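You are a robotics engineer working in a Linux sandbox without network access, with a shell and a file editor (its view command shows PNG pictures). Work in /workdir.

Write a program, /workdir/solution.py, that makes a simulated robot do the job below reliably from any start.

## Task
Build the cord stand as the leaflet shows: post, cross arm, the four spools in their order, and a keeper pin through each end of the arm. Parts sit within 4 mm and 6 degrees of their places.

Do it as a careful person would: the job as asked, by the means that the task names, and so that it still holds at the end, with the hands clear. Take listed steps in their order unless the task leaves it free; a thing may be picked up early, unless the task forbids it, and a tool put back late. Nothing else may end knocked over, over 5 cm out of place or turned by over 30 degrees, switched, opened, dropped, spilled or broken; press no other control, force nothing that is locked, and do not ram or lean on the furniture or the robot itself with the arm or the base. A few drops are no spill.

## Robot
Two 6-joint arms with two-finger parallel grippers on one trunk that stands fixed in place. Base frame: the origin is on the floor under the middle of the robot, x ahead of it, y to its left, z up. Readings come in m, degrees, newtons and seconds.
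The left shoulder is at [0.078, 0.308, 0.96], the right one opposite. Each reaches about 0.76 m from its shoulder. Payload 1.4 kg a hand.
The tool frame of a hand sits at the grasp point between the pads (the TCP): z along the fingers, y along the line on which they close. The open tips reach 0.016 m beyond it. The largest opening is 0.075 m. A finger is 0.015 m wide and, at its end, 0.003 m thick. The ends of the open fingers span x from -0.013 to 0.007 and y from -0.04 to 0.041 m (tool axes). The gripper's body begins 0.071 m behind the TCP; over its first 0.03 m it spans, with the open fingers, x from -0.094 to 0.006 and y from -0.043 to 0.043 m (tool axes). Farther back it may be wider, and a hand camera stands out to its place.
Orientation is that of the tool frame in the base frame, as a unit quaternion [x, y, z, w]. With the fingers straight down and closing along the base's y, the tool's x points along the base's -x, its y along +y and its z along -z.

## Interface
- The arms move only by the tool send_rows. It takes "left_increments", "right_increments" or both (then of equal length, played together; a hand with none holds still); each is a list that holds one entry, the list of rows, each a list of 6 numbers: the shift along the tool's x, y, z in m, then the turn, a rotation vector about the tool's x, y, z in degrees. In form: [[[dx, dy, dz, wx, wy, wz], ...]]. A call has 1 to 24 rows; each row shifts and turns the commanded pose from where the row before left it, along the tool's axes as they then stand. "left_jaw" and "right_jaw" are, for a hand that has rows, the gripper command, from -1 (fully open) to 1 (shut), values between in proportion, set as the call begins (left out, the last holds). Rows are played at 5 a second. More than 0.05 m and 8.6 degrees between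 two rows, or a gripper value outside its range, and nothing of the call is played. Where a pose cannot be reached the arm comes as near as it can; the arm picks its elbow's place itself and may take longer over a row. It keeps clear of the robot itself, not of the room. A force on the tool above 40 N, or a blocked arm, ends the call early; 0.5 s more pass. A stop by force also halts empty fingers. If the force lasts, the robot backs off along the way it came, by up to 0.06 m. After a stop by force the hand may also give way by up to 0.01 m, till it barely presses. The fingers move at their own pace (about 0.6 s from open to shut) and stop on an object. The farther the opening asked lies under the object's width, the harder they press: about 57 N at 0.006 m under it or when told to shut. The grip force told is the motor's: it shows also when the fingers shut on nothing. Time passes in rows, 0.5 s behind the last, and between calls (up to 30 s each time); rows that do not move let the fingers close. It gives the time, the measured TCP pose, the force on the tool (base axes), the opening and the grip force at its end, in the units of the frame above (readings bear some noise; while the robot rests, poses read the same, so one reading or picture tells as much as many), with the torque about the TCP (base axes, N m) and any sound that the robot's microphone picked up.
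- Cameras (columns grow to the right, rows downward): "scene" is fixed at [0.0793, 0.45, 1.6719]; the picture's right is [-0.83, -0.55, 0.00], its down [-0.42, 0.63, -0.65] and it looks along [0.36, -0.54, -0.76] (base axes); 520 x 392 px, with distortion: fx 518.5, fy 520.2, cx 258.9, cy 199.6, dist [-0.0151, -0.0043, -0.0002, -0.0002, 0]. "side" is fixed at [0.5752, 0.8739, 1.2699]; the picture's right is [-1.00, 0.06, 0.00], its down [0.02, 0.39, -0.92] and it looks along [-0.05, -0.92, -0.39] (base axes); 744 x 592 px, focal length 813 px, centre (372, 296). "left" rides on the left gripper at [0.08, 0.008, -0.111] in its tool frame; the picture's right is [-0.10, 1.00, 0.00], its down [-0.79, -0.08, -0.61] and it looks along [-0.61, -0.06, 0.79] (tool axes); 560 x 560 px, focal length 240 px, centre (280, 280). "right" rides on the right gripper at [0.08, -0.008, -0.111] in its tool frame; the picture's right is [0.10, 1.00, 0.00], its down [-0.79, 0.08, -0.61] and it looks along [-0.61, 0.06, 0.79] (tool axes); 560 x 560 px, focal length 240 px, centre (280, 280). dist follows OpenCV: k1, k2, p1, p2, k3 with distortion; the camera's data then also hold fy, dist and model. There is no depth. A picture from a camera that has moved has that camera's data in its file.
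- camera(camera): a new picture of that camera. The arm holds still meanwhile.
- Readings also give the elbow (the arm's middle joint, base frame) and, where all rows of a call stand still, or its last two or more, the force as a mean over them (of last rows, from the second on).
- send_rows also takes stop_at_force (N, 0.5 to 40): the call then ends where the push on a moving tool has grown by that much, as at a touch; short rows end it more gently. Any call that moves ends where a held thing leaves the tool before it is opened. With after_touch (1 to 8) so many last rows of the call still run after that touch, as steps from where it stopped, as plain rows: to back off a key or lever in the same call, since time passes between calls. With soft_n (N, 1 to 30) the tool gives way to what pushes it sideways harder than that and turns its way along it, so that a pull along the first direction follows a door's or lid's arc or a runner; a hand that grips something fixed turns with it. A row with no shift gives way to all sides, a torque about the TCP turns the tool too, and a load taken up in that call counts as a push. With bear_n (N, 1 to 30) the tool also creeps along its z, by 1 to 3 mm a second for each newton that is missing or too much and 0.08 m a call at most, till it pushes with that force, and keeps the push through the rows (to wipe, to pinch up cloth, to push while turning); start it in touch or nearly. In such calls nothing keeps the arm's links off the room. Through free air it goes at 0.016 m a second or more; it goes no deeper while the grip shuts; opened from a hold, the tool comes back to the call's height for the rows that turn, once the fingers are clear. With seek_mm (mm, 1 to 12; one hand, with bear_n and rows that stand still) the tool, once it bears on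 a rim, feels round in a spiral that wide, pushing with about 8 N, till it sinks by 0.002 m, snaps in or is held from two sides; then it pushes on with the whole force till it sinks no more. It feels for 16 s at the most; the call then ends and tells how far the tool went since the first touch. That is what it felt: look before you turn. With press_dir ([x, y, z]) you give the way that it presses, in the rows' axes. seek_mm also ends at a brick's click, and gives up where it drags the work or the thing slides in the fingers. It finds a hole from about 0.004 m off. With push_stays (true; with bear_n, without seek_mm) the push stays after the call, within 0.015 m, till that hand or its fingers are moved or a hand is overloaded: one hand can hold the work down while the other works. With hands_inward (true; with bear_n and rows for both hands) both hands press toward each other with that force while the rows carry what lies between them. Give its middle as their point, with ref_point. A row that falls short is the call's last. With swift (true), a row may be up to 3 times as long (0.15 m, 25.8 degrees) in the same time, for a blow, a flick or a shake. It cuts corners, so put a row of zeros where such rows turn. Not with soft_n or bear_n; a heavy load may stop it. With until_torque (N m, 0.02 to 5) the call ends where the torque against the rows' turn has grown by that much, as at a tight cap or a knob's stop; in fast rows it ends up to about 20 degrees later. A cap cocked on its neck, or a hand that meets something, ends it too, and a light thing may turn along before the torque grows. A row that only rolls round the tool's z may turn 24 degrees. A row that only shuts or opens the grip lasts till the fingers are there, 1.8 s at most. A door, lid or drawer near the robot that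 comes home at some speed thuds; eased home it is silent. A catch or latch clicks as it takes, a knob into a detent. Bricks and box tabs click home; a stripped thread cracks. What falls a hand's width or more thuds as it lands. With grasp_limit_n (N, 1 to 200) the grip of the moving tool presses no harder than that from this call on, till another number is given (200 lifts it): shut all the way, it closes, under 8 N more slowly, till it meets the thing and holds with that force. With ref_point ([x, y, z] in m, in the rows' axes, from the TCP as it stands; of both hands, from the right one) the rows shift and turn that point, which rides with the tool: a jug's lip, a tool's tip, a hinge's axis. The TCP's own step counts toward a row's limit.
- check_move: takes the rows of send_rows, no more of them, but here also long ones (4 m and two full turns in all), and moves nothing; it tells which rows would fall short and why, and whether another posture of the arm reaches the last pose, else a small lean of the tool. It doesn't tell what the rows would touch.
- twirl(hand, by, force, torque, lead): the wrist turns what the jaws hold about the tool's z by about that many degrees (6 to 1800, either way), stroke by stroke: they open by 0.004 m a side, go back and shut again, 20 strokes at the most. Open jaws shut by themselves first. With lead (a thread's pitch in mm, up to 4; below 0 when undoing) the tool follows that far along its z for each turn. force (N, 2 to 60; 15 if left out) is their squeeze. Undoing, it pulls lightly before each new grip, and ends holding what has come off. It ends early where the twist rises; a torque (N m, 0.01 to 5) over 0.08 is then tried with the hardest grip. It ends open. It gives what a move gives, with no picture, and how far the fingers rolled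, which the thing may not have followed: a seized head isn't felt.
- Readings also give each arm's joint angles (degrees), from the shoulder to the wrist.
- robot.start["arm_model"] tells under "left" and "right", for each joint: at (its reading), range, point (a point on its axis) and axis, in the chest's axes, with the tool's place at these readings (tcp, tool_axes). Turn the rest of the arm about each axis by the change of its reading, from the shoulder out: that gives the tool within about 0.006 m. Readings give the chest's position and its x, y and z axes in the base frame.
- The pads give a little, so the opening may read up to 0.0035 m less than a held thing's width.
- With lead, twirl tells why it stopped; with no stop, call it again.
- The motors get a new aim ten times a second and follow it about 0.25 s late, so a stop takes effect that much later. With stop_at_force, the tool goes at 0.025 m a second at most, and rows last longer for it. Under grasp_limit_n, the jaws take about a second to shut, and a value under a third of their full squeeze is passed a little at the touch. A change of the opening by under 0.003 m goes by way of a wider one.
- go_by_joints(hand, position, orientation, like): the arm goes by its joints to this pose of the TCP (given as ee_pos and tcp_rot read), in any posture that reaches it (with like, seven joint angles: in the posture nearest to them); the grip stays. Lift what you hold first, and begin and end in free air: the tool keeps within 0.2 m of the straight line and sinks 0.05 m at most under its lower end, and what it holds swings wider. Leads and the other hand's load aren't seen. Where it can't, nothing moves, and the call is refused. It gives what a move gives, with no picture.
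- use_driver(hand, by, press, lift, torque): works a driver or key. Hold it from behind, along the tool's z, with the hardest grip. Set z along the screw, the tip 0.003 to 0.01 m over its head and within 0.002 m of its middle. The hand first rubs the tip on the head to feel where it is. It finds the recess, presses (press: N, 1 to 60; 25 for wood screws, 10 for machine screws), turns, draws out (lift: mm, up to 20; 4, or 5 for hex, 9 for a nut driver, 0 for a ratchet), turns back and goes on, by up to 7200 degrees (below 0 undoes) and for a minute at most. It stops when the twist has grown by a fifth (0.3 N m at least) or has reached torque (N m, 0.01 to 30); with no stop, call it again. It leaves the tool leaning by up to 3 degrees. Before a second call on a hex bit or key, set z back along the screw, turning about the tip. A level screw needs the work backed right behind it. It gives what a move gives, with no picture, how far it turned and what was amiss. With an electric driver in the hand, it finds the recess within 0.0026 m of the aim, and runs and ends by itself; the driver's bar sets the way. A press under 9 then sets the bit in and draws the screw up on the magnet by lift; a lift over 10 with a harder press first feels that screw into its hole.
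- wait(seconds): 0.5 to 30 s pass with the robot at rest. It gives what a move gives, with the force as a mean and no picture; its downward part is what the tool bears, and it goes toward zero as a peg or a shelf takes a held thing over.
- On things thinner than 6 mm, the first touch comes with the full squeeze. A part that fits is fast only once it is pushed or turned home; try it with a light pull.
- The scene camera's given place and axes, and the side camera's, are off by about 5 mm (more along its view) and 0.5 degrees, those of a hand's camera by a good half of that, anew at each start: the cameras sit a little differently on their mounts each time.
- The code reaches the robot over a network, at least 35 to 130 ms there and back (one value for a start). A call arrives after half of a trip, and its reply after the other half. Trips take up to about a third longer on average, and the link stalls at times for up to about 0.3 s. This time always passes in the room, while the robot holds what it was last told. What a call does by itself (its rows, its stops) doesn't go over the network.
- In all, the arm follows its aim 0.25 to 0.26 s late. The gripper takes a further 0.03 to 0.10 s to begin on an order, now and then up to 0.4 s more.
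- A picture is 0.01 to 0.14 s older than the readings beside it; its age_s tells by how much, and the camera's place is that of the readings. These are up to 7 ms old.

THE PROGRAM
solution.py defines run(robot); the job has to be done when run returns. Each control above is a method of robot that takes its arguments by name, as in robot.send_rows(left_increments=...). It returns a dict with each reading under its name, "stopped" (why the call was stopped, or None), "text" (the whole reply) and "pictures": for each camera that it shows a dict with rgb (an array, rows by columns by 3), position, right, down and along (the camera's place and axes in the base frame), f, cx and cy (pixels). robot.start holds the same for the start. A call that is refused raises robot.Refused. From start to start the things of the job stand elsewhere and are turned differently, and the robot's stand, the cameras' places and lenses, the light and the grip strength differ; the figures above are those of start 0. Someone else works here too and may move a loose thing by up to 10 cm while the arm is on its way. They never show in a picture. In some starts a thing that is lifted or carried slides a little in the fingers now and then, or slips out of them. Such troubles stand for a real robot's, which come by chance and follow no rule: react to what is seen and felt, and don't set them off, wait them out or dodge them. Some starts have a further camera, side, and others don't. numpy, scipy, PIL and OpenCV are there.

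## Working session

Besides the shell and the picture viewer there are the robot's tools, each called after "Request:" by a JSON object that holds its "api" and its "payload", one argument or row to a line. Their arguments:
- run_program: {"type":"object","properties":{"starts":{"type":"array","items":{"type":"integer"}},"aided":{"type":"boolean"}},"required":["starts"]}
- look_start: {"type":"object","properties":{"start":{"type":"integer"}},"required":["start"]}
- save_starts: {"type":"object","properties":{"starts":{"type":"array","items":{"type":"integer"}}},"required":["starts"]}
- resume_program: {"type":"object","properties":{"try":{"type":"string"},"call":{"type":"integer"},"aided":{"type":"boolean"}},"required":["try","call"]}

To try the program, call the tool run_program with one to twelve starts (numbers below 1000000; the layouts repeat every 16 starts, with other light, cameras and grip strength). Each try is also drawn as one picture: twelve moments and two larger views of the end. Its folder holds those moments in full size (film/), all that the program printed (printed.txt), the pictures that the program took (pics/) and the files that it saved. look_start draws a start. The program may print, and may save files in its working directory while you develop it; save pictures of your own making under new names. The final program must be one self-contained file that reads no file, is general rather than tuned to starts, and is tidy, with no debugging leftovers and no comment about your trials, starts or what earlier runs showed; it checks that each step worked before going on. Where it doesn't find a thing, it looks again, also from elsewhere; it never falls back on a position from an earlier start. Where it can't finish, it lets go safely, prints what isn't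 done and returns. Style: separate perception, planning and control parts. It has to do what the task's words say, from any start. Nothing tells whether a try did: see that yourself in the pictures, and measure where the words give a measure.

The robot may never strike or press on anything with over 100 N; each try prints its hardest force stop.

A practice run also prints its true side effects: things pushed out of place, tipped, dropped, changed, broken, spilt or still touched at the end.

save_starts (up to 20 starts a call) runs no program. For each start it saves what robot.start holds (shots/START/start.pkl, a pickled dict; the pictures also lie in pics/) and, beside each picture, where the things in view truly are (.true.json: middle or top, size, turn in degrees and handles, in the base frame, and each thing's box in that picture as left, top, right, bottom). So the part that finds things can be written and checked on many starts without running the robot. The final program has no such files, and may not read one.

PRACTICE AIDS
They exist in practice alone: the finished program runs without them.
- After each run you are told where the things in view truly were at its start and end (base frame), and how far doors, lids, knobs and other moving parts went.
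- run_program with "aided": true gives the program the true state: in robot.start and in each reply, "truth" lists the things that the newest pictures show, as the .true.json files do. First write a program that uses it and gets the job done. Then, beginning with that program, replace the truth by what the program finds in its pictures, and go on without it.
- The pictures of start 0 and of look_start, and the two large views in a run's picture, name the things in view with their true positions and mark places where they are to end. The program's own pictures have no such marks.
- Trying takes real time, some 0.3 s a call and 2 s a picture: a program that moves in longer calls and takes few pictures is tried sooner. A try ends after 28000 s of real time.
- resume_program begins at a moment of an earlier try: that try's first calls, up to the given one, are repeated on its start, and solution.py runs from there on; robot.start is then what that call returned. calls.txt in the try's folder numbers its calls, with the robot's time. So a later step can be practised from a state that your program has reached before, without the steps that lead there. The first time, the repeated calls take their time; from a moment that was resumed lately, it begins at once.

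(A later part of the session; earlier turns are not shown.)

```bash
cd /workdir && sed -n 1000,1480p v/final_1.py
```

```text
                 Rest(spin(0, np.pi), ORIGIN, (1, 1), HEAD_HALF, 9, 9, [YELLOW])], steady=1)


class World:
    """The things on the table. The board's pose, once found, anchors the world frame."""

    CELL = 2 * MM
    AREA = np.array([[-0.28, -0.64], [0.36, 0.64]])

    def __init__(self):
        self.board = Node(np.eye(4), None, board_shape())
        self.table = Node(np.eye(4), self.board, table_shape())
        self.wall = Node(np.eye(4), self.board, wall_shape())
        self.foot = Node(pose(p=np.array(FOOT_ON_BOARD) * MM), self.board, foot_shape(),
                         spread(2, 2, 0.05, 0.02, 0.02, 1))
        self.post, self.arm = Part("post", post_kind()), Part("cross arm", arm_kind())
        self.spools = [Part(name + " spool", spool_kind(colour)) for name, colour
                       in (("red", RED), ("black", BLACK), ("blue", BLUE), ("green", GREEN))]
        pin = pin_kind()
        self.pins = [Part("keeper pin", pin), Part("keeper pin", pin)]
        self.parts = [self.post, self.arm, *self.spools, *self.pins]
        self.leaflet = None
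        self.cells = np.dstack(np.meshgrid(*[np.arange(a, b, self.CELL) for a, b in self.AREA.T], indexing="ij"))
        self.chart()

    def chart(self):
        """Map the height and material of whatever a part can lie on, in the board's frame."""
        far, T = 50.0, self.board.world()
        rays = unit(at_height(self.cells.reshape(-1, 2), -far)) @ T[:3, :3].T
        depth, stuff, _ = cast(self.furniture(), apply(T, far * EZ), rays)
        self.heights = (far + depth * (rays @ T[:3, 2])).reshape(self.cells.shape[:2])
        self.stuffs = stuff.reshape(self.cells.shape[:2])

    def ground(self, points):
        """Height of the surface under world points."""
        T = self.board.T
        index = np.round((((points - T[:3, 3]) @ T[:3, :2]) - self.AREA[0]) / self.CELL).astype(int)
        index = np.clip(index, 0, np.array(self.heights.shape) - 1)
        return T[2, 3] + self.heights[index[..., 0], index[..., 1]]

    def set_down(self, T, shape):
        """The poses T, raised or lowered until the shape just touches the surface."""
        points = apply(T, shape.probes)
        return moved(T, (self.ground(points) - points[..., 2]).max(-1)[..., None] * EZ)

    def furniture(self):
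        return [self.table, self.board, self.foot]

    def with_state(self, *states):
        return [part for part in self.parts if part.state in states]

    def things(self, *but):
        """Everything whose place is known."""
        return [thing for thing in self.furniture() + self.with_state("loose", "held", "built") if thing not in but]

    def sockets(self, part):
        """Poses in which the board holds such a part upright."""
        places = {"post": [HOLDER_ON_BOARD], "pin": [(-75.1, y, PIN_TIP + 1) for y in (-225.2, -280.2)]}
        return [self.board.T @ pose(p=np.array(p) * MM) for p in places.get(part.kind.name, ())]


# ----------------------------------------------------------------------------
# Looking: the board, the hands' true places, and the parts
# ----------------------------------------------------------------------------

def lookup(image, pixels, outside):
    """Nearest-pixel values of an image."""
    index = np.round(np.clip(pixels, -2, 9999)).astype(int)
    within = (index >= 0).all(-1) & (index < image.shape[1::-1]).all(-1)
    return np.where(within, image[index[..., 1] * within, index[..., 0] * within], outside)


def wide(image):
    """Only those bright areas of a map that are wider than any part, or that run off its rim."""
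    padded = np.pad(image, 20, constant_values=1)
    return cv2.morphologyEx(padded, cv2.MORPH_OPEN, np.ones((21, 21)))[20:-20, 20:-20]


class Evidence:
    """How much better each pixel of a view suits a part than what is known to be there."""

    def __init__(self, view, things):
        self.view = view
        self.depth, stuff = view.expect(things)
        self.usual = np.zeros(stuff.shape, np.float32)
        for known in np.unique(stuff):
            self.usual[stuff == known] = colour_odds(view.tones[stuff == known], known)
        self.plain = cv2.morphologyEx(stuff.astype(np.uint8), cv2.MORPH_GRADIENT, np.ones((3, 3))) == 0
        self.floor = (stuff != TABLE) | (self.usual > np.maximum(colour_odds(view.tones, STEEL), 0))
        self._gains = {}

    def gain(self, stuff):
        if stuff not in self._gains:
            odds = colour_odds(self.view.tones, stuff) - self.usual
            self._gains[stuff] = (np.tanh(odds / 3) * self.plain).astype(np.float32)
        return self._gains[stuff]

    def visible(self, points):
        """Pixels of world points, their distances, and which of them nothing known hides."""
        pixels, depth = self.view.project(points)
        distance = norm(points - self.view.eye.world()[:3, 3])
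        return pixels, distance, (depth > 0.03) & (lookup(self.depth, pixels, 0) > distance - 4 * MM)

    def vote(self, shape, T):
        """For each pose of a shape: the gain over its visible skin, and that skin's size in pixels."""
        points = apply(T, shape.skin)
        pixels, distance, seen = self.visible(points)
        normals = shape.skin_normals @ np.swapaxes(T[..., :3, :3], -1, -2)
        facing = ((self.view.eye.world()[:3, 3] - points) * normals).sum(-1) / distance
        area = seen * np.maximum(facing, 0) * shape.skin_area * (self.view.f / distance) ** 2
        gains = np.zeros(area.shape)
        for stuff in np.unique(shape.skin_stuff):
            some = shape.skin_stuff == stuff
            gains[..., some] = lookup(self.gain(stuff), pixels[..., some, :], 0)
        return (gains * area).sum(-1), area.sum(-1)


class Finder:
    """Searches a set of views for parts whose place is not known."""

    def __init__(self, world, views, *doubted):
        self.world, self.views = world, views
        self.evidence = [Evidence(view, world.things(*doubted)) for view in views]
        self.off_table = wide(1 - self._from_above(0, lambda e: e.floor)[0]) > 0.55

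    def leaflet(self):
        """A solid that covers the leaflet: the wide thing behind the board, leaning away."""
        cells = self.world.cells[::2, ::2]
        behind = self.off_table & (cells[..., 0] > BOARD_HALF[0] * MM) & (np.abs(cells[..., 1]) < 0.42)
        _, labels, stats, _ = cv2.connectedComponentsWithStats(behind.astype(np.uint8))
        if len(stats) < 2 or stats[1:, cv2.CC_STAT_AREA].max() < 100:
            return None
        patch = cells[labels == 1 + stats[1:, cv2.CC_STAT_AREA].argmax()]
        base = at_height(cv2.convexHull(patch.astype(np.float32))[:, 0], -BOARD_THICK * MM)
        shape = Shape(10)
        shape.solids.append(Solid(np.vstack([base, base + (0.2, 0, 0), base + (0.12, 0, 0.24)]), ANY))
        return Node(np.eye(4), self.world.board, shape.done())

    def _from_above(self, height, image_of):
        """An image of every view, laid on the map at a height and averaged; and the number of views."""
        world = self.world
        level = np.minimum(world.heights, 0)[::2, ::2, None] + height
        points = apply(world.board.T, np.dstack([world.cells[::2, ::2], level]))
        total, count = np.zeros(level.shape[:2], np.float32), np.zeros(level.shape[:2], np.float32)
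        for evidence in self.evidence:
            pixels, distance, seen = evidence.visible(points)
            weight = seen * np.minimum(evidence.view.f / distance / 600, 1)
            total += weight * lookup(image_of(evidence), pixels, 0)
            count += weight
        return total / (count + 0.2), points

    def _candidates(self, rest, near):
        """Places and headings (x, y, yaw) at which the map shows the patch of a part lying so."""
        cell = 2 * self.world.CELL
        gain, points = self._from_above(rest.height, lambda e: np.max([e.gain(s) for s in rest.stuffs], 0))
        gain = np.where(self.off_table, -0.5, gain - 2 * wide(np.maximum(cv2.dilate(gain, np.ones((3, 3))), 0)))
        reach = int(rest.length / cell / 2) + 2
        offsets = np.dstack(np.mgrid[-reach:reach + 1, -reach:reach + 1]) * cell
        yaws = np.arange(0, 180, 3 if rest.length > 2 * rest.width else 180) * DEG
        responses = []
        for yaw in yaws:
            along = np.abs(offsets @ spin(2, yaw)[:2, :2])
            kernel = np.clip((np.array([rest.length, rest.width]) / 2 - along) / cell + 0.5, 0, 1).prod(2)
            responses.append(cv2.filter2D(gain.astype(np.float32), -1, kernel / kernel.sum()))
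        best, heading = np.max(responses, 0), yaws[np.argmax(responses, 0)]
        if near is not None:
            best[norm(points[..., :2] - near[0][:2]) > near[1]] = -1
        found = []
        while len(found) < 3 and best.max() > 0.08:
            at = np.unravel_index(best.argmax(), best.shape)
            found.append((*points[at][:2], heading[at] + np.arctan2(*self.world.board.T[1::-1, 0])))
            best[norm(points[..., :2] - points[at][:2]) < max(0.02, rest.length / 3)] = -1
        return found

    def merit(self, shape, T):
        """The mean gain over the shape's skin; a pose that shows little of it counts for less."""
        votes = [evidence.vote(shape, T) for evidence in self.evidence]
        return sum(gain / np.sqrt(area + 20) for gain, area in votes)

    def colours(self, thing):
        """From 1 where all pixels have a thing's colours to -1 where all show what lies behind it."""
        gain, area = np.sum([evidence.vote(thing.shape, thing.world()) for evidence in self.evidence], 0)
        return gain / (area + 1e-6)

    def _settle(self, part, rest, x, y, yaw):
        """The resting pose near a candidate that best explains the colours."""
        def poses(v):
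            R = spin(2, v[:, 2]) @ spin(1, v[:, 3]) @ spin(0, v[:, 4])
            return self.world.set_down(pose(R, at_height(v[:, :2], 0)) @ rest.T, part.shape)

        def score(v):
            return self.merit(part.shape, poses(v)) - 0.15 * ((v[:, 3:] / rest.sway) ** 2).sum(1)

        long = rest.length > 2 * rest.width
        yaws = yaw + np.arange(0, 360, 180 if long else 15) * DEG
        first = np.array([(x, y, a, 0, 0) for a in yaws])
        sigmas = np.r_[5 * MM, 5 * MM, (2 if long else 20) * DEG, rest.sway]
        best, merit = climb(score, first[score(first).argmax()], np.diag(sigmas ** 2), 5, 80)
        return merit, poses(best[None])[0]

    def _best_pose(self, part, near):
        """The pose of a part that suits the views best, with its covariance; or None."""
        world = self.world
        guesses = [self._settle(part, rest, *at) for rest in part.kind.rests for at in self._candidates(rest, near)]
        guesses = [T for _, T in sorted(guesses, key=lambda guess: -guess[0])[:4]]
        guesses += world.sockets(part) if near is None else [part.T]
        others, results = world.things(part), []
        for T in guesses:
            trial = Node(T, None, part.shape, loose_doubt(part.kind, T, 2.5, 5))
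            sets, (cov,) = fit(self.views, [trial], others + [trial], [trial], 4)
            share, length = support(sets, trial)
            colours = self.colours(trial)
            room = min(thing.shape.distance(apply(inv(thing.world()) @ trial.T, part.shape.probes)).min()
                       for thing in others if thing is not world.board)
            if share > 0.58 and length > 40 and colours > 0.1 and room > -4 * MM:
                results.append((share + 0.5 * colours, trial.T, cov))
        return max(results, key=lambda result: result[0])[1:] if results else None

    def find(self, part, near=None):
        """Look for one part, anywhere or within near = (point, radius). True if it was found."""
        best = self._best_pose(part, near)
        if best is not None:
            (part.T, part.cov), part.parent, part.state, part.seat = best, None, "loose", None
            self.evidence = [Evidence(view, self.world.things()) for view in self.views]
        return best is not None

    def foot(self):
        """Where on the board the foot stands, if it is not where it was."""
        foot = self.world.foot

        def poses(v):
            return foot.T @ pose(spin(2, v[:, 2]), at_height(v[:, :2], 0))

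        cov = np.diag(np.array([0.05, 0.05, 12 * DEG]) ** 2)
        best, _ = climb(lambda v: self.merit(foot.shape, foot.parent.T @ poses(v)), np.zeros(3), cov, 8, 150)
        return poses(best[None])[0]


FITS = 0.5


def in_axes_of(T, cov):
    """A covariance given in the outer frame's axes, as seen in the axes of T."""
    R = block_diag(T[:3, :3], T[:3, :3])
    return R.T @ cov @ R


def about_centre(kind, cov):
    """A part's covariance from that of its middle; a round part's spin is not estimated."""
    if kind.round:
        cov = cov.copy()
        cov[5, :], cov[:, 5], cov[5, 5] = 0, 0, (0.05 * DEG) ** 2
    to_centre = adjoint(pose(p=kind.shape.centre))
    return to_centre @ cov @ to_centre.T


def loose_doubt(kind, T, mm, degrees):
    """Covariance for a part that lies at about T: its height is known better than its place."""
    return about_centre(kind, in_axes_of(T, spread(mm, mm, mm / 2.5, degrees / 1.5, degrees / 1.5, degrees)))


def grip_doubt(kind, T, mm, degrees):
    """Covariance for a part at about T in the tool frame: it slides and turns between the pads."""
    to_part = adjoint(inv(T))
    cov = to_part @ spread(mm, mm / 5, mm, degrees / 4, degrees, degrees / 4) @ to_part.T
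    return about_centre(kind, cov) if kind.round else cov


def refit(views, part, scene, mean, doubts, restarts):
    """Measure a part that is expected at mean, doubting that more and more until it fits every view.

    Returns the share of its outline that shows, or None if too little of it is in view.
    The part is left as it was unless the share is at least FITS.
    """
    last, cov = part.T, part.cov
    near = about_centre(part.kind, spread(0.8, 0.8, 0.8, 1.5, 1.5, 1.5))
    others = np.random.default_rng(4).multivariate_normal(np.zeros(6), doubts[1], restarts, method="eigh")
    trials = [(doubts[0], (last, near))] + [(doubt, None) for doubt in doubts[1:]]
    trials += [(doubts[-1], (nudge(mean, x * (1 + 2 * k / restarts)), near)) for k, x in enumerate(others)]
    results = []
    for doubt, head_start in trials:
        part.T, part.cov = mean, doubt
        sets, (after,) = fit(views, [part], scene, [part], 4, head_start)
        share, length = support(sets, part)
        x = gap(mean, part.T)
        price = 0.05 * bool(results) + 0.02 * np.sqrt(x @ np.linalg.solve(doubts[1], x))
        results.append((share - price - (length < 40), share, length, part.T, after))
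        if all(found >= 0.72 * total - 4 for found, total in map(Edges.tally, sets)):
            break
    _, share, length, T, after = max(results, key=lambda result: result[0])
    part.T, part.cov = (T, after) if share >= FITS and length >= 40 else (last, cov)
    return share if length >= (40 if share >= FITS else 70) else None


class Eyes:
    """Takes pictures and keeps the world and the bodies true to them."""

    def __init__(self, robot, world, bodies):
        self.robot, self.world, self.bodies = robot, world, bodies
        self.fixed = {}
        for name in ("scene", "side"):
            picture = robot.start["pictures"].get(name)
            if picture is not None:
                axes = np.column_stack([picture["right"], picture["down"], picture["along"]])
                self.fixed[name] = Node(pose(Rotation.from_matrix(axes).as_matrix(), picture["position"]),
                                        cov=spread(8, 8, 14, 0.7, 0.7, 0.7))

    def _take(self, name):
        picture = self.robot.camera(camera=name)["pictures"][name]
        own = self.bodies.get(name)
        pieces = [piece for body in self.bodies.values() if body is not own for piece in body.pieces()]
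        if own is None:
            return View(picture, self.fixed[name], pieces)
        return View(picture, own.eye, pieces + own.fingers + [own.palm])

    def _blueness(self, view):
        """+1 where a view shows the board, -1 where it doesn't, 0 where the robot is in the way."""
        free = cv2.erode((view.expect([])[1] == ANY).astype(np.uint8), np.ones((9, 9)))
        blue = np.tanh(6 * (view.tones[..., 2] - view.tones[..., 1] - 0.18))
        return cv2.GaussianBlur(blue * free, (0, 0), 2)

    def _board_pattern(self):
        """Points on and around the board, in its frame, with +1 for those that are blue."""
        world = self.world
        points = np.dstack([world.cells, world.heights])[::5, ::5].reshape(-1, 3)
        signs = np.where(world.stuffs[::5, ::5].ravel() == BOARD, 1.0, -1.0)
        near = (np.abs(points[:, :2]) < (np.array(BOARD_HALF) + 45) * MM).all(1)
        return points[near], signs[near]

    def find_board(self, with_hands):
        """Place the board, and with it the world. Returns the fixed cameras' views, or None."""
        views = [self._take(name) for name in list(self.fixed) + list(self.bodies) * with_hands]
        maps = [self._blueness(view) for view in views]
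        points, signs = self._board_pattern()

        def poses(v):
            return pose(spin(2, v[:, 3]), v[:, :3])

        def score(v):
            placed = apply(poses(v), points)
            agree = sum(lookup(image, view.project(placed)[0], 0) @ signs for view, image in zip(views, maps))
            return agree - 8 * ((v[:, 2] - 0.75) / 0.015) ** 2

        cov = np.diag(np.array([0.08, 0.12, 0.01, 6 * DEG]) ** 2)
        best, agreement = climb(score, np.array([0.47, 0, 0.75, 0]), cov, 9)
        if agreement < 0.25 * len(points):
            return None
        self.world.board.T = poses(best[None])[0]
        return [view for view in views[:len(self.fixed)] if self._register(view, view.eye, True) is not None]

    def _align(self, view, node):
        """Bring a camera whose place is known only roughly near enough for the edges to be found."""
        points, signs = self._board_pattern()
        points = apply(self.world.board.T, points)
        first, eye_in_node = node.T, inv(node.world()) @ view.eye.world()
        depth = view.project(points)[1]
        weights = signs * np.clip(view.f / np.maximum(depth, 0.1) / 600, 0, 1.5) * (depth > 0.05)
        image, precision = self._blueness(view), np.linalg.inv(node.cov)

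        def score(x):
            local = apply(inv(nudge(first, x) @ eye_in_node), points)
            pixels = view.centre + view.f * local[..., :2] / np.maximum(local[..., 2:], 1e-3)
            return lookup(image, pixels, 0) @ weights - 2 * ((x @ precision) * x).sum(1)

        return nudge(first, climb(score, np.zeros(6), 1.5 * node.cov, 8)[0])

    def _register(self, view, node, rough):
        """Fit a camera's node to the board and the foot. Returns its covariance then, or None."""
        world = self.world
        landmarks = [world.board, world.foot]
        first, cov, foot, tones = node.T, node.cov, world.foot.T, view.tones
        searches = [(1, 0.6), (9, 0.6)]
        for wider, need in searches if rough else [(0, 0.6), *searches, (0, 0.35)]:
            node.cov = cov * max(wider, 1)
            view.tones = tones.copy()
            node.T = guess = self._align(view, node) if wider else first
            view.balance(view.expect(world.things())[1])
            node.T = first
            sets, (after, foot_after) = fit([view], landmarks, world.things(), [node, world.foot], 5,
                                            (guess, spread(5, 5, 5, 1, 1, 1)) if wider else None)
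            share, length = support(sets, *landmarks)
            board_share, board_length = support(sets, world.board)
            if share > need or (board_share > 0.75 and board_length > 300) or (length < 100 and not wider):
                world.foot.cov = foot_after + spread(0.1, 0.1, 0.001, 0.001, 0.001, 0.05)
                self._follow_foot(view, *support(sets, world.foot))
                information = np.linalg.inv(after) - np.linalg.inv(node.cov) + np.linalg.inv(cov)
                node.cov = after + spread(0.1, 0.1, 0.1, 0.01, 0.01, 0.01)
                return np.linalg.inv(information)
            node.T, node.cov, world.foot.T = first, cov, foot
        return None

    def _follow_foot(self, view, share, length):
        """If the foot doesn't show where it stood, look for where it has gone."""
        world, foot = self.world, self.world.foot
        if share > 0.5 or length < 300:
            return
        last, cov = foot.T, foot.cov
        for search in (False, True):
            foot.T = last
            foot.T = Finder(world, [view], foot).foot() if search else last
            foot.cov = spread(5, 5, 0.05, 0.02, 0.02, 3)
            sets, (after,) = fit([view], [foot], world.things(), [foot], 6)
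            if support(sets, foot)[0] > 0.75:
                foot.cov = after + spread(1, 1, 0.001, 0.001, 0.001, 0.5)
                world.chart()
                return
        foot.T, foot.cov = last, cov

    def _fit_mount(self, view, body):
        """The fingers' outline tells how the camera sits on the hand."""
        sets, (cov,) = fit([view], body.fingers, [], [body.eye], 4)
        if support(sets, *body.fingers)[0] > 0.75:
            body.mount, body.mount_cov = body.eye.T, cov + spread(0.2, 0.2, 0.2, 0.02, 0.02, 0.02)
            body.mount_pictures += 1
        body.eye.T = body.mount

    def look(self, name):
        """A new picture with its camera placed by what it shows, or None if it can't be placed."""
        view = self._take(name)
        body = self.bodies.get(name)
        if body is None:
            return None if self._register(view, view.eye, False) is None else view
        if body.mount_pictures < 3 and body.held is None and body.opening > 0.07:
            self._fit_mount(view, body)
        tool, predicted, before = body.tool, body.tool.T, body.tool.cov
        after = self._register(view, tool, np.trace(before[3:, 3:]) > (1.2 * DEG) ** 2)
        if after is None:
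            return None
        body.model.absorb(body.H, before, after, gap(predicted, tool.T))
        body.q = body.model.ik(tool.T)
        return view

    def measure(self, views, part):
        """Measure a part whose pose is about known. Returns the share of it that shows, or None."""
        kind, T, scene = part.kind, part.T, self.world.things()
        if part.state == "built":
            doubts = [about_centre(kind, wider * part.seat.play) for wider in (1, 1, 12)]
            return refit(views, part, scene, part.seat.T, doubts, 4)
        if part.state == "held":
            doubts = [part.cov + grip_doubt(kind, T, *by) for by in ((0.3, 0.7), (2.5, 5), (6, 12))]
            return refit(views, part, scene, T, doubts, 10)
        doubts = [part.cov + loose_doubt(kind, T, *by) for by in ((0.8, 1.5), (3, 6), (7, 12))]
        return refit(views, part, scene, T, doubts, 0)

    def review(self, view):
        """Measure the loose parts that show well in a view; those that have gone are lost.

        From afar, a part is left as it was if its outline or its colours still show there.
        """
        for part in self.world.with_state("loose"):
            pixels, depth = view.project(apply(part.T, part.shape.corners))
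            if 0.03 < depth.min() < 0.42 and view.inside(pixels).mean() > 0.6:
                before, centre, afar = (part.T, part.cov), part.centre(), depth.min() > 0.22
                share = self.measure([view], part)
                if share is not None and share < 0.72:
                    finder = Finder(self.world, [view], part)
                    colours = finder.colours(part)
                    found = (afar and colours > 0.3) or finder.find(part, (part.centre(), 0.04))
                    if not found and share < FITS and colours < (-0.2 if afar else 0.25):
                        part.state = "lost"
                if afar and norm(part.centre() - centre) < 3 * MM:
                    part.T, part.cov = before

    def find_in_seat(self, views, part):
        """Look for a part all along its way into its seat. True if it is there."""
        seat, results = part.seat, []
        doubt = about_centre(part.kind, seat.play + spread(0.5, 0.5, 2.5, 1, 1, 1))
        for out in np.arange(0, seat.depth - 3 * MM, 6 * MM):
            trial = Node(seat.T @ shift(z=out), seat.base, part.shape, doubt)
            sets, (cov,) = fit(views, [trial], self.world.things(part) + [trial], [trial], 4)
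            share, length = support(sets, trial)
            results.append((share * (length > 30), trial.T, cov))
            if results[-1][0] > 0.85:
                break
        share, T, cov = max(results, key=lambda result: result[0])
        if share > 0.55:
            part.T, part.cov, part.parent, part.state = T, cov, seat.base, "built"
        return share > 0.55


# ============================================================================
```

```bash
cd /workdir && sed -n 1480,1950p v/final_1.py
```

```text
# ============================================================================
# PLANNING
# ============================================================================

class Seat:
    """Where a part belongs on the thing that carries it. It goes in along the seat's -z.

    Measures in mm: tip is how far the part's leading point lies before its frame, depth how far
    that point goes in, let_go how far out the part is left to drop home, slack how exactly it has
    to meet the mouth, and lift how much too high it is best brought. force (N) pushes it home.
    play is the covariance of its pose once it is in.
    """

    def __init__(self, name, parts, base, T, tip, depth, slack, play, force=0, let_go=0, lift=0):
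        self.name, self.parts, self.base, self.T, self.play, self.force = name, parts, base, T, play, force
        self.tip, self.depth, self.slack = -tip * MM * EZ, depth * MM, slack * MM
        self.let_go, self.lift = let_go * MM, lift * MM

    def goal(self, out=0.0, square=False):
        """The part's pose in the world while it is still so far out; square: with the base's play taken out."""
        base = self.base.world()
        if square and isinstance(self.base, Part):
            base = pose(self.base.seat.goal(square=True)[:3, :3], base[:3, 3])
        return base @ self.T @ shift(z=out)

    def tenant(self):
        """The part that is built in here, if any."""
        return next((part for part in self.parts if part.state == "built" and part.seat is self), None)

    def filled(self):
        """Whether a part sits in here, and all the way."""
        return self.tenant() is not None and gap(self.T, self.tenant().T)[2] < 2.2 * MM


def spool_seat(world, spool, end, rank):
    """The end is +1 for the robot's left; the rank counts the spools between this one and the hub."""
    middle = HUB_HALF + SPOOL_HALF * (1 + 2 * rank)
    T = shift(end * middle * MM, 0, ROD_HEIGHT * MM) @ turn(1, 90 * end)
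    return Seat(spool.name, [spool], world.arm, T, SPOOL_HALF, ROD_END + SPOOL_HALF - middle, 1.2,
                spread(1, 1, 1.5, 1.5, 1.5, 1), force=1, lift=0.8)


def pin_seat(world, side):
    T = shift(SIDES[side] * PIN_HOLE * MM, 0, (ROD_HEIGHT + ROD_RADIUS + HEAD_HALF) * MM)
    return Seat(side + " keeper pin", world.pins, world.arm, T, PIN_TIP, PIN_TIP - HEAD_HALF, 0.6,
                spread(0.7, 0.7, 1.5, 2, 2, 1), let_go=12)


def leaflet_seats(world):
    """The seats in the order in which the leaflet fills them."""
    red, black, blue, green = world.spools
    return [Seat("post", [world.post], world.foot, shift(z=PLATE_TOP * MM), 0, FOOT_TOP - PLATE_TOP, 0.8,
                 spread(0.3, 0.3, 0.5, 0.7, 0.7, 0.8), force=6),
            Seat("cross arm", [world.arm], world.post, shift(z=POST_SHOULDER * MM) @ turn(2, 90), 0,
                 POST_TOP - POST_SHOULDER, 1.0, spread(1, 1, 0.7, 1, 1.3, 2), force=6),
            spool_seat(world, red, -1, 0), spool_seat(world, black, 1, 0),
            spool_seat(world, blue, -1, 1), spool_seat(world, green, 1, 1),
            pin_seat(world, "right"), pin_seat(world, "left")]


def levelled(kind, T):
    """A round part's pose, spun so that its y is level."""
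    return T @ pose(spin(2, np.arctan2(T[2, 1], T[2, 0]))) if kind.round and abs(T[2, 2]) < 0.9 else T


def nearest_twin(kind, T, like):
    """The pose that looks the same as T and is turned least from like."""
    twins = T @ kind.twins
    T = twins[np.einsum("kij,ij->k", twins[:, :3, :3], like[:3, :3]).argmax()]
    return T @ pose(spin(2, gap(T, like)[5])) if kind.round else T


# ----------------------------------------------------------------------------
# Grips
# ----------------------------------------------------------------------------

def finger_probes(opening):
    return np.vstack([FINGER_SHAPES[k].probes + k * opening / 2 * EY for k in (1, -1)])


HAND_PROBES = np.vstack([PALM.probes, CAMERA.probes])
HAND_CORNERS = np.vstack([PALM.corners, CAMERA.corners])


class Grips:
    """Poses of the tool in a part's frame, with their widths and costs. Some serve only to carry."""

    def __init__(self, kind):
        rows = [(frame @ turn(1, 180 + tilt) @ pose(p=-np.array(pad) * MM), width * MM, cost, fits)
                for frame, tilt, pad, width, cost, fits in getattr(self, "_" + kind.name)()]
        rows = [row for row in rows if self._clear(kind.shape, *row[:2])]
        self.T, self.width, self.cost, self.fits = (np.array(column) for column in zip(*rows))

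    def with_one_more(self, T, width):
        more = copy.copy(self)
        more.T, more.width = np.vstack([self.T, T[None]]), np.append(self.width, width)
        more.cost, more.fits = np.append(self.cost, 0), np.append(self.fits, True)
        return more

    @staticmethod
    def _clear(shape, T, width):
        return (shape.distance(apply(T, finger_probes(width + 6 * MM))).min() > 0.5 * MM
                and shape.distance(apply(T, HAND_PROBES)).min() > 10 * MM)

    @staticmethod
    def _post():
        for height, tilt in itertools.product((72, 90), range(-120, 121, 15)):
            yield shift(z=height * MM), tilt, (-2, 0, 0), 2 * POST_HALF, abs(tilt) / 150, True

    @staticmethod
    def _arm():
        for roll, tilt in itertools.product((0, 90, 180, 270), range(-45, 46, 15)):
            width = HUB_TOP if roll % 180 else 2 * HUB_HALF
            yield shift(z=20 * MM) @ turn(0, roll), tilt, (-2, 0, 2), width, abs(tilt) / 150, roll == 0
        for x, roll, tilt in itertools.product((-36, 36), range(0, 360, 15), (-30, -15, 0, 15, 30)):
            frame = shift(x * MM, 0, ROD_HEIGHT * MM) @ turn(0, roll)
            yield frame, tilt, (-1, 0, 5), 2 * ROD_RADIUS, 1.5, True

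    @staticmethod
    def _spool():
        """By the cord, at the edge of reach with the fingertips; or, only to carry it, by both end faces."""
        for tilt in range(0, 180, 10):
            yield np.eye(4), tilt, (-3.5, 0, 2), 2 * CORD_RADIUS, abs(tilt - 90) / 120, True
        for tilt, (short, cost) in itertools.product(range(45, 136, 15), ((9, 2), (15.5, 6))):
            yield np.eye(4), tilt, (0, 0, short), 2 * CORD_RADIUS, cost + abs(tilt - 90) / 120, short < 10
        for x, short, cost in ((-2, -4, 0.5), (-2, 14, 1.5), (0, 24, 3)):
            yield turn(0, 90), 0, (x, 0, short), 2 * SPOOL_HALF, cost, False

    @staticmethod
    def _pin():
        """By the head, or by the shaft. If the pin lies, the pads reach only a little past its axis."""
        tip, _, half_width, _ = FINGER[-1]
        for tilt in range(0, 360, 10):
            yield np.eye(4), tilt, (0, 0, 6), 2 * HEAD_RADIUS, 0.0, True
            along, across = np.cos(tilt * DEG), np.sin(tilt * DEG)
            for up, past, cost in ((0, 5, 0.2), (3, 5, 0.5), (-20, 4, 2.5)) if abs(across) > 0.6 else ():
                end = np.array([(half_width * abs(along) - past) * np.sign(across), 0,
                                up - 1.3 * half_width * abs(across) * along])
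                width = 2 * (HEAD_RADIUS if up >= 0 else SHAFT_RADIUS)
                yield pose(p=end * MM), tilt, (0, 0, tip), width, cost + along ** 2, up >= 0


# ----------------------------------------------------------------------------
# Room to move
# ----------------------------------------------------------------------------

TRUNK = Node(np.eye(4), None, block_shape((-200, 163, 420, 780, 918)))
WIDEST = 0.075
FLOOR_EASE = 4.5


def clearances(points, obstacles, floor_ease=1.0, limit=0.025):
    """For each list of points, the least distance to the obstacles."""
    flat = points.reshape(-1, 3)
    each = [thing.shape.distance(apply(inv(thing.world()), flat), limit, floor_ease) for thing in obstacles]
    return np.min(each, 0).reshape(points.shape[:-1]).min(-1)


def clearance(points, obstacles, floor_ease=1.0):
    return clearances(points, obstacles, floor_ease).min()


class Space:
    """The room that some obstacles leave to one arm; ease is added to the clearances."""

    def __init__(self, body, obstacles, ease=0.0):
        self.body, self.model, self.obstacles, self.ease = body, body.model, obstacles, ease

    def joints(self, poses):
        """The joint angles for tool poses, or None if one of them is out of reach."""
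        q = self.model.ik(poses)
        return q if self.model.margin(q).min() > 2.5 * DEG else None

    def arm_room(self, q):
        """For each posture, the least clearance of the links, the palm and the camera, whose shapes are rough."""
        _, fore, wrist, tool = self.model.frames(q)
        points = np.concatenate([apply(fore, LINKS[1].probes), apply(wrist, LINKS[2].probes),
                                 apply(tool, HAND_PROBES)], -2)
        return clearances(points, self.obstacles) - 8 * MM + 2 * self.ease

    def finger_room(self, poses, opening):
        """Least clearance of the fingers, which may come nearer to a floor than to other things."""
        return clearance(apply(poses, finger_probes(opening)), self.obstacles, FLOOR_EASE) + self.ease

    def room(self, q):
        """For each posture, the least clearance of the whole arm and of what it holds."""
        points, held = finger_probes(self.body.opening), self.body.held
        if held is not None:
            points = np.vstack([points, apply(held.T, held.shape.probes)])
        return np.minimum(self.arm_room(q), clearances(apply(self.model.fk(q), points), self.obstacles))

    def raised(self, q, height):
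        """A posture so much higher, drawn back toward the shoulder if need be."""
        T = self.model.fk(q)
        inward = unit((self.body.chain.base - T[:3, 3]) * (1, 1, 0))
        for back in (0, 0.3, 0.7, 1.2):
            higher = self.joints(moved(T, height * (EZ + back * inward)))
            if higher is not None:
                return higher
        return q


class PathSearch:
    """Free paths from an arm's present posture to a goal. Near both ends, less room will do."""

    LEVERS = np.array([0.35, 0.45, 0.35, 0.25, 0.18, 0.1])

    def __init__(self, space, goal):
        self.space, self.model, self.ends = space, space.model, np.array([space.body.q, goal])
        self.places, self.rooms = self.model.fk(self.ends)[:, :3, 3], space.room(self.ends)
        self.margin, self.widening = min(self.model.margin(self.ends[0]) - 0.1 * DEG, 0), 0.12

    def _between(self, a, b):
        """Postures on the way from a to b, about 15 mm apart for the hand."""
        x = gap(*self.model.fk(np.array([a, b])))
        count = int(max((norm(x[:3]) + 0.12 * norm(x[3:])) / 0.015, np.abs(b - a).max() / (4 * DEG))) + 2
        return np.linspace(a, b, count)

    def _advance(self, a, b):
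        """The posture b if the way there from a is free, else one well before the obstacle."""
        path = self._between(a, b)
        for k in range(1, len(path), 6):
            some = path[k:k + 6]
            away = norm(self.model.fk(some)[:, None, :3, 3] - self.places)
            need = np.minimum((self.rooms - 2 * MM + self.widening * away).min(1), 12 * MM)
            barred = (self.model.margin(some) < self.margin) | (self.space.room(some) < need)
            if barred.any():
                return path[max(k + barred.argmax() - 2, 0)]
        return b

    def _free(self, a, b):
        return self._advance(a, b) is b

    def _through(self, stops):
        return np.vstack([self._between(a, b)[1:] for a, b in zip(stops, stops[1:])])

    def overhead(self):
        """Postures that lead up, across and down, no higher than need be; None if that doesn't work."""
        rises = [[(height, top) for height in (0, 0.04, 0.09, 0.15, 0.22)
                  if self._free(end, top := self.space.raised(end, height))] for end in self.ends]
        for (_, first), (_, last) in sorted(itertools.product(*rises), key=lambda pair: pair[0][0] + pair[1][0]):
            if self._free(first, last):
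                return self._through([self.ends[0], first, last, self.ends[1]])
        return None

    def _grow(self, tree, aim):
        """Extend a tree, a list of branches, toward a posture; returns the branch that gets nearest."""
        branch = min(tree, key=lambda branch: norm((branch[-1] - aim) * self.LEVERS))
        reached = self._advance(branch[-1], aim)
        if norm(reached - branch[-1]) > 0:
            tree.append(branch := branch + [reached])
        return branch

    def roundabout(self):
        """Postures found by growing random trees from both ends until they meet; None if they don't."""
        random, trees, self.widening = np.random.default_rng(2), [[[end]] for end in self.ends], 0.06
        for k in range(600):
            own, other = trees[k % 2], trees[1 - k % 2]
            step = random.normal(0, random.choice((0.015, 0.04, 0.08)), 6) / self.LEVERS
            branch = self._grow(own, own[random.integers(len(own))][-1] + step)
            meeting = self._grow(other, branch[-1])
            if meeting[-1] is branch[-1]:
                rest = (branch + meeting[-2::-1])[::-1 if k % 2 else 1]
                stops = [rest.pop(0)]
                while rest:
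                    skip = next((n for n in range(len(rest) - 1, 0, -1) if self._free(stops[-1], rest[n])), 0)
                    stops, rest = stops + [rest[skip]], rest[skip + 1:]
                return self._through(stops)
        return None


def strain(margin):
    """The cost of working near a joint's limit."""
    return np.where(margin > 3 * DEG, np.maximum(1 - margin / (20 * DEG), 0) ** 2 * 2, np.inf)


def crowding(room, least, plenty, price=3):
    """The cost of a small clearance."""
    return np.inf if room < least else price * max((plenty - room) / (plenty - least), 0) ** 2


class Visit:
    """How the open hand gets to and from a tool pose: the way it backs off, and its opening."""

    def __init__(self, tool, away, opening, cost):
        self.tool, self.away, self.opening, self.cost = tool, away, opening, cost


class Leg:
    """One carry of a part by one hand, to a resting place or to its seat."""

    def __init__(self, body, width, take, give, source, target, final, cost):
        self.body, self.width, self.take, self.give = body, width, take, give
        self.source, self.target, self.final, self.cost = source, target, final, cost


STAND_OFF, LIFT, HOVER, GRAZE = 0.055, 0.045, 0.012, 0.3 * MM


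def visit_part(space, tool, width, part):
    """The best way for the open hand to and from a part (a node) that it grips at this pose."""
    best = Visit(tool, ORIGIN, width, np.inf)
    for up in (0, 0.5, 2):
        away = unit(up * EZ - tool[:3, 2]) * STAND_OFF
        poses = moved(tool, np.linspace(0, 1, 8)[:, None] * away)
        q = space.joints(poses)
        if q is None or best.cost < 0.1 * up:
            continue
        room = Space(space.body, space.obstacles + [part], space.ease).arm_room(q[::2]).min()
        cost = crowding(room, 0, 12 * MM) + 0.1 * up
        for spare, price in ((20 * MM, 0), (13 * MM, 0.3), (8 * MM, 1.0), (5 * MM, 2.0)):
            if cost + price < best.cost:
                total = cost + price + crowding(space.finger_room(poses, width + spare), GRAZE, 6 * MM, 6)
                if total < best.cost:
                    best = Visit(tool, away, width + spare, total)
    return best


def visit_rest(space, tool, width, part):
    """Taking a part from where it lies, or putting it there."""
    poses = moved(tool, np.linspace(0, LIFT, 5)[:, None] * EZ)
    q = space.joints(poses)
    if q is None or space.finger_room(poses, width) < GRAZE or space.arm_room(q[::2]).min() < 0:
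        return Visit(tool, ORIGIN, width, np.inf)
    return visit_part(space, tool, width, part)


def visit_seat(space, tool, width, part, seat):
    """Putting a part into its seat."""
    poses = moved(tool, np.linspace(seat.let_go, seat.depth + HOVER, 12)[:, None] * seat.goal()[:3, 2])
    q = space.joints(poses)
    cost = np.inf if q is None else crowding(space.finger_room(poses, width), 1 * MM, 4 * MM)
    if cost < np.inf:
        cost += crowding(space.arm_room(q).min(), 2 * MM, 15 * MM) + strain(space.model.margin(q).min())
    if cost == np.inf:
        return Visit(tool, ORIGIN, width, np.inf)
    visit = visit_part(space, poses[0], width, part)
    visit.cost += cost
    return visit


class Stroke:
    """Shut fingertips come down on the cord of a lying spool and ride over it, so that it rolls."""

    ARC = np.linspace(45, -5, 6)[:, None] * DEG
    PRESS, RISE = 10 * MM, 0.03

    def __init__(self, body, centre, axis, outward):
        way = unit(np.cross(axis, EZ))
        way *= -np.sign(way @ outward)
        rolls = FLANGE_RADIUS * MM * (self.ARC[0] - self.ARC) * way
        tips = (centre - 12 * MM * (axis @ outward) * axis + rolls
                + (CORD_RADIUS * MM - self.PRESS) * (np.cos(self.ARC) * EZ - np.sin(self.ARC) * way))
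        self.tips = np.vstack([tips[0] + self.RISE * EZ, tips, tips[-1] + self.RISE * EZ])
        self.body, self.roll, self.heading, self.poses = body, rolls[-1], np.arctan2(outward[1], outward[0]), None

    def choose_posture(self, space):
        """Turn the hand so that it reaches and has room; returns the cost of that."""
        length, _, half_width, thickness = np.array(FINGER[-1]) * MM
        least = np.inf
        for swing, pitch, roll in itertools.product(range(-48, 49, 12), range(15, 51, 5), range(-90, 91, 30)):
            R = spin(2, self.heading + swing * DEG) @ spin(1, (90 + pitch) * DEG) @ spin(2, roll * DEG)
            poses = pose(R, self.tips - length * R[:, 2] + np.abs(R[2, :2]) @ (half_width, thickness) * EZ)
            q = space.joints(poses)
            cost = np.inf if q is None else strain(space.model.margin(q).min()) + (50 - pitch) / 60
            if cost < least and space.finger_room(poses, 0) > 3 * MM:
                cost += crowding(space.arm_room(q).min(), 2 * MM, 15 * MM)
                least, self.poses = (cost, poses) if cost < least else (least, self.poses)
        return least


class WaySearch:
    """The cheapest way of a part to its seat, over places, hands and grips.

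    Place 0 is where the part lies, place 1 its seat, and the rest are places to put it down
    between two legs. Costs are guessed for all choices and worked out only along the best way.
    now are the obstacles at present, later those when the part's turn has come.
    """

    STOP_COST = 3.0

    def __init__(self, planner, part, seat, now, later):
        self.planner, self.part, self.seat = planner, part, seat
        self.obstacles = (now, later, now + [thing for thing in later if thing not in now])
        self.bodies, self.grips = list(planner.bodies.values()), planner.grips[part.kind.name]
        self.places, self.visits, self.ease = [levelled(part.kind, part.world()), seat.goal()], {}, 0.0
        for hand, body in enumerate(self.bodies):
            if body.held is part:
                self.visits[0, hand, len(self.grips.T), 0] = Visit(body.tool.T, ORIGIN, body.opening, 0.0)
                self.grips, self.ease = self.grips.with_one_more(inv(part.T), body.opening + 1 * MM), 1.5 * MM
        into_seat = self._guess(seat.goal(seat.let_go), later)
        into_seat[:, ~self.grips.fits] = np.inf
        if self.visits and not part.kind.round:
            into_seat += 0.3 * norm(gap(self.places[0], self.places[1] @ part.kind.twins)[:, 3:])
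        self.costs = np.stack([self._guess(self.places[0], now) + (np.inf if self.visits else 0), into_seat])
        for key in self.visits:
            self.costs[key] = 0

    def _guess(self, place, obstacles):
        """For each hand, grip and twin: the cost by reach and by room at the gripping pose alone."""
        tools = place @ self.part.kind.twins @ self.grips.T[:, None]
        costs = np.full((len(self.bodies),) + tools.shape[:2], np.inf)
        some = tools[..., 2, 2] < 0.35
        for hand, body in enumerate(self.bodies):
            costs[hand][some] = strain(body.model.margin(body.model.ik(tools[some])))
            costs[hand] += self.planner.wariness(body, tools)
        for width in np.unique(self.grips.width):
            some = (costs.min(0) < np.inf) & (self.grips.width == width)[:, None]
            if some.any():
                fingers = np.vstack([FINGER_SHAPES[k].corners + k * (width / 2 + 2.5 * MM) * EY for k in (1, -1)])
                tight = clearances(apply(tools[some], fingers), obstacles, FLOOR_EASE, 5 * MM) < GRAZE - self.ease
                tight |= clearances(apply(tools[some], HAND_CORNERS), obstacles, 1.0, 10 * MM) < 8 * MM - 2 * self.ease
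                costs[:, some] += np.where(tight, np.inf, 0)
        return costs

    def _add_resting_places(self):
        places = self.planner.resting_places(self.part, self.obstacles[2])
        floors = self.planner.world.furniture()
        self.costs = np.stack(list(self.costs) + [self._guess(T, floors) for T in places])
        self.places += places

    def _work_out(self, place, hand, grip, twin):
        node = Node(self.places[place] @ self.part.kind.twins[twin], None, self.part.shape)
        space = Space(self.bodies[hand], self.obstacles[min(place, 2)], self.ease)
        arguments = space, node.T @ self.grips.T[grip], self.grips.width[grip], node
        visit = visit_seat(*arguments, self.seat) if place == 1 else visit_rest(*arguments)
        self.visits[place, hand, grip, twin] = visit
        self.costs[place, hand, grip, twin] += visit.cost
        return visit.cost

    def cost_to_take(self):
        """The least cost of taking the part from where it lies, whatever is to follow."""
        while True:
            costs = self.costs[0] + self.grips.cost[:, None]
            key = (0, *np.unravel_index(costs.argmin(), costs.shape))
            if key in self.visits or costs.min() == np.inf:
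                return costs.min()
            self._work_out(*key)

    def _cheapest(self, stops):
        """The cost of the best way by present costs, and its visits as (place, hand, grip, twin)."""
        least = self.costs.min(3).reshape(len(self.places), -1)
        carry = np.tile(self.grips.cost, len(self.bodies))
        ahead, choices = least[1] + carry, []
        for _ in range(stops):
            onward = least[2:] + ahead
            through = least[2:] + onward.min(1, keepdims=True)
            choices.append((through.argmin(0), onward.argmin(1)))
            ahead = through.min(0) + carry + self.STOP_COST
        holds, route = [(least[0] + ahead).argmin()], [0]
        for where, onward in reversed(choices):
            route.append(2 + where[holds[-1]])
            holds.append(onward[route[-1] - 2])
        route.append(1)
        keys = [(place, *divmod(hold, len(self.grips.cost)))
                for k, hold in enumerate(holds) for place in route[k:k + 2]]
        return (least[0] + ahead).min(), [(*key, self.costs[key].argmin()) for key in keys]

    def first_leg(self, stops=(0, 1, 2)):
        """The first leg of the best way with one of these numbers of stops, or None."""
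        best, bound = None, np.inf
        for count in stops:
            if bound <= self.STOP_COST * count + 0.5 or self.costs[:2].min((1, 2, 3)).max() == np.inf:
                break
            if count and len(self.places) == 2:
                self._add_resting_places()
            for _ in range(1500 if len(self.places) > 2 or not count else 0):
                total, keys = self._cheapest(count)
                fresh = sorted((key for key in keys if key not in self.visits), key=lambda key: key[0] > 1)
                if total >= bound:
                    break
```

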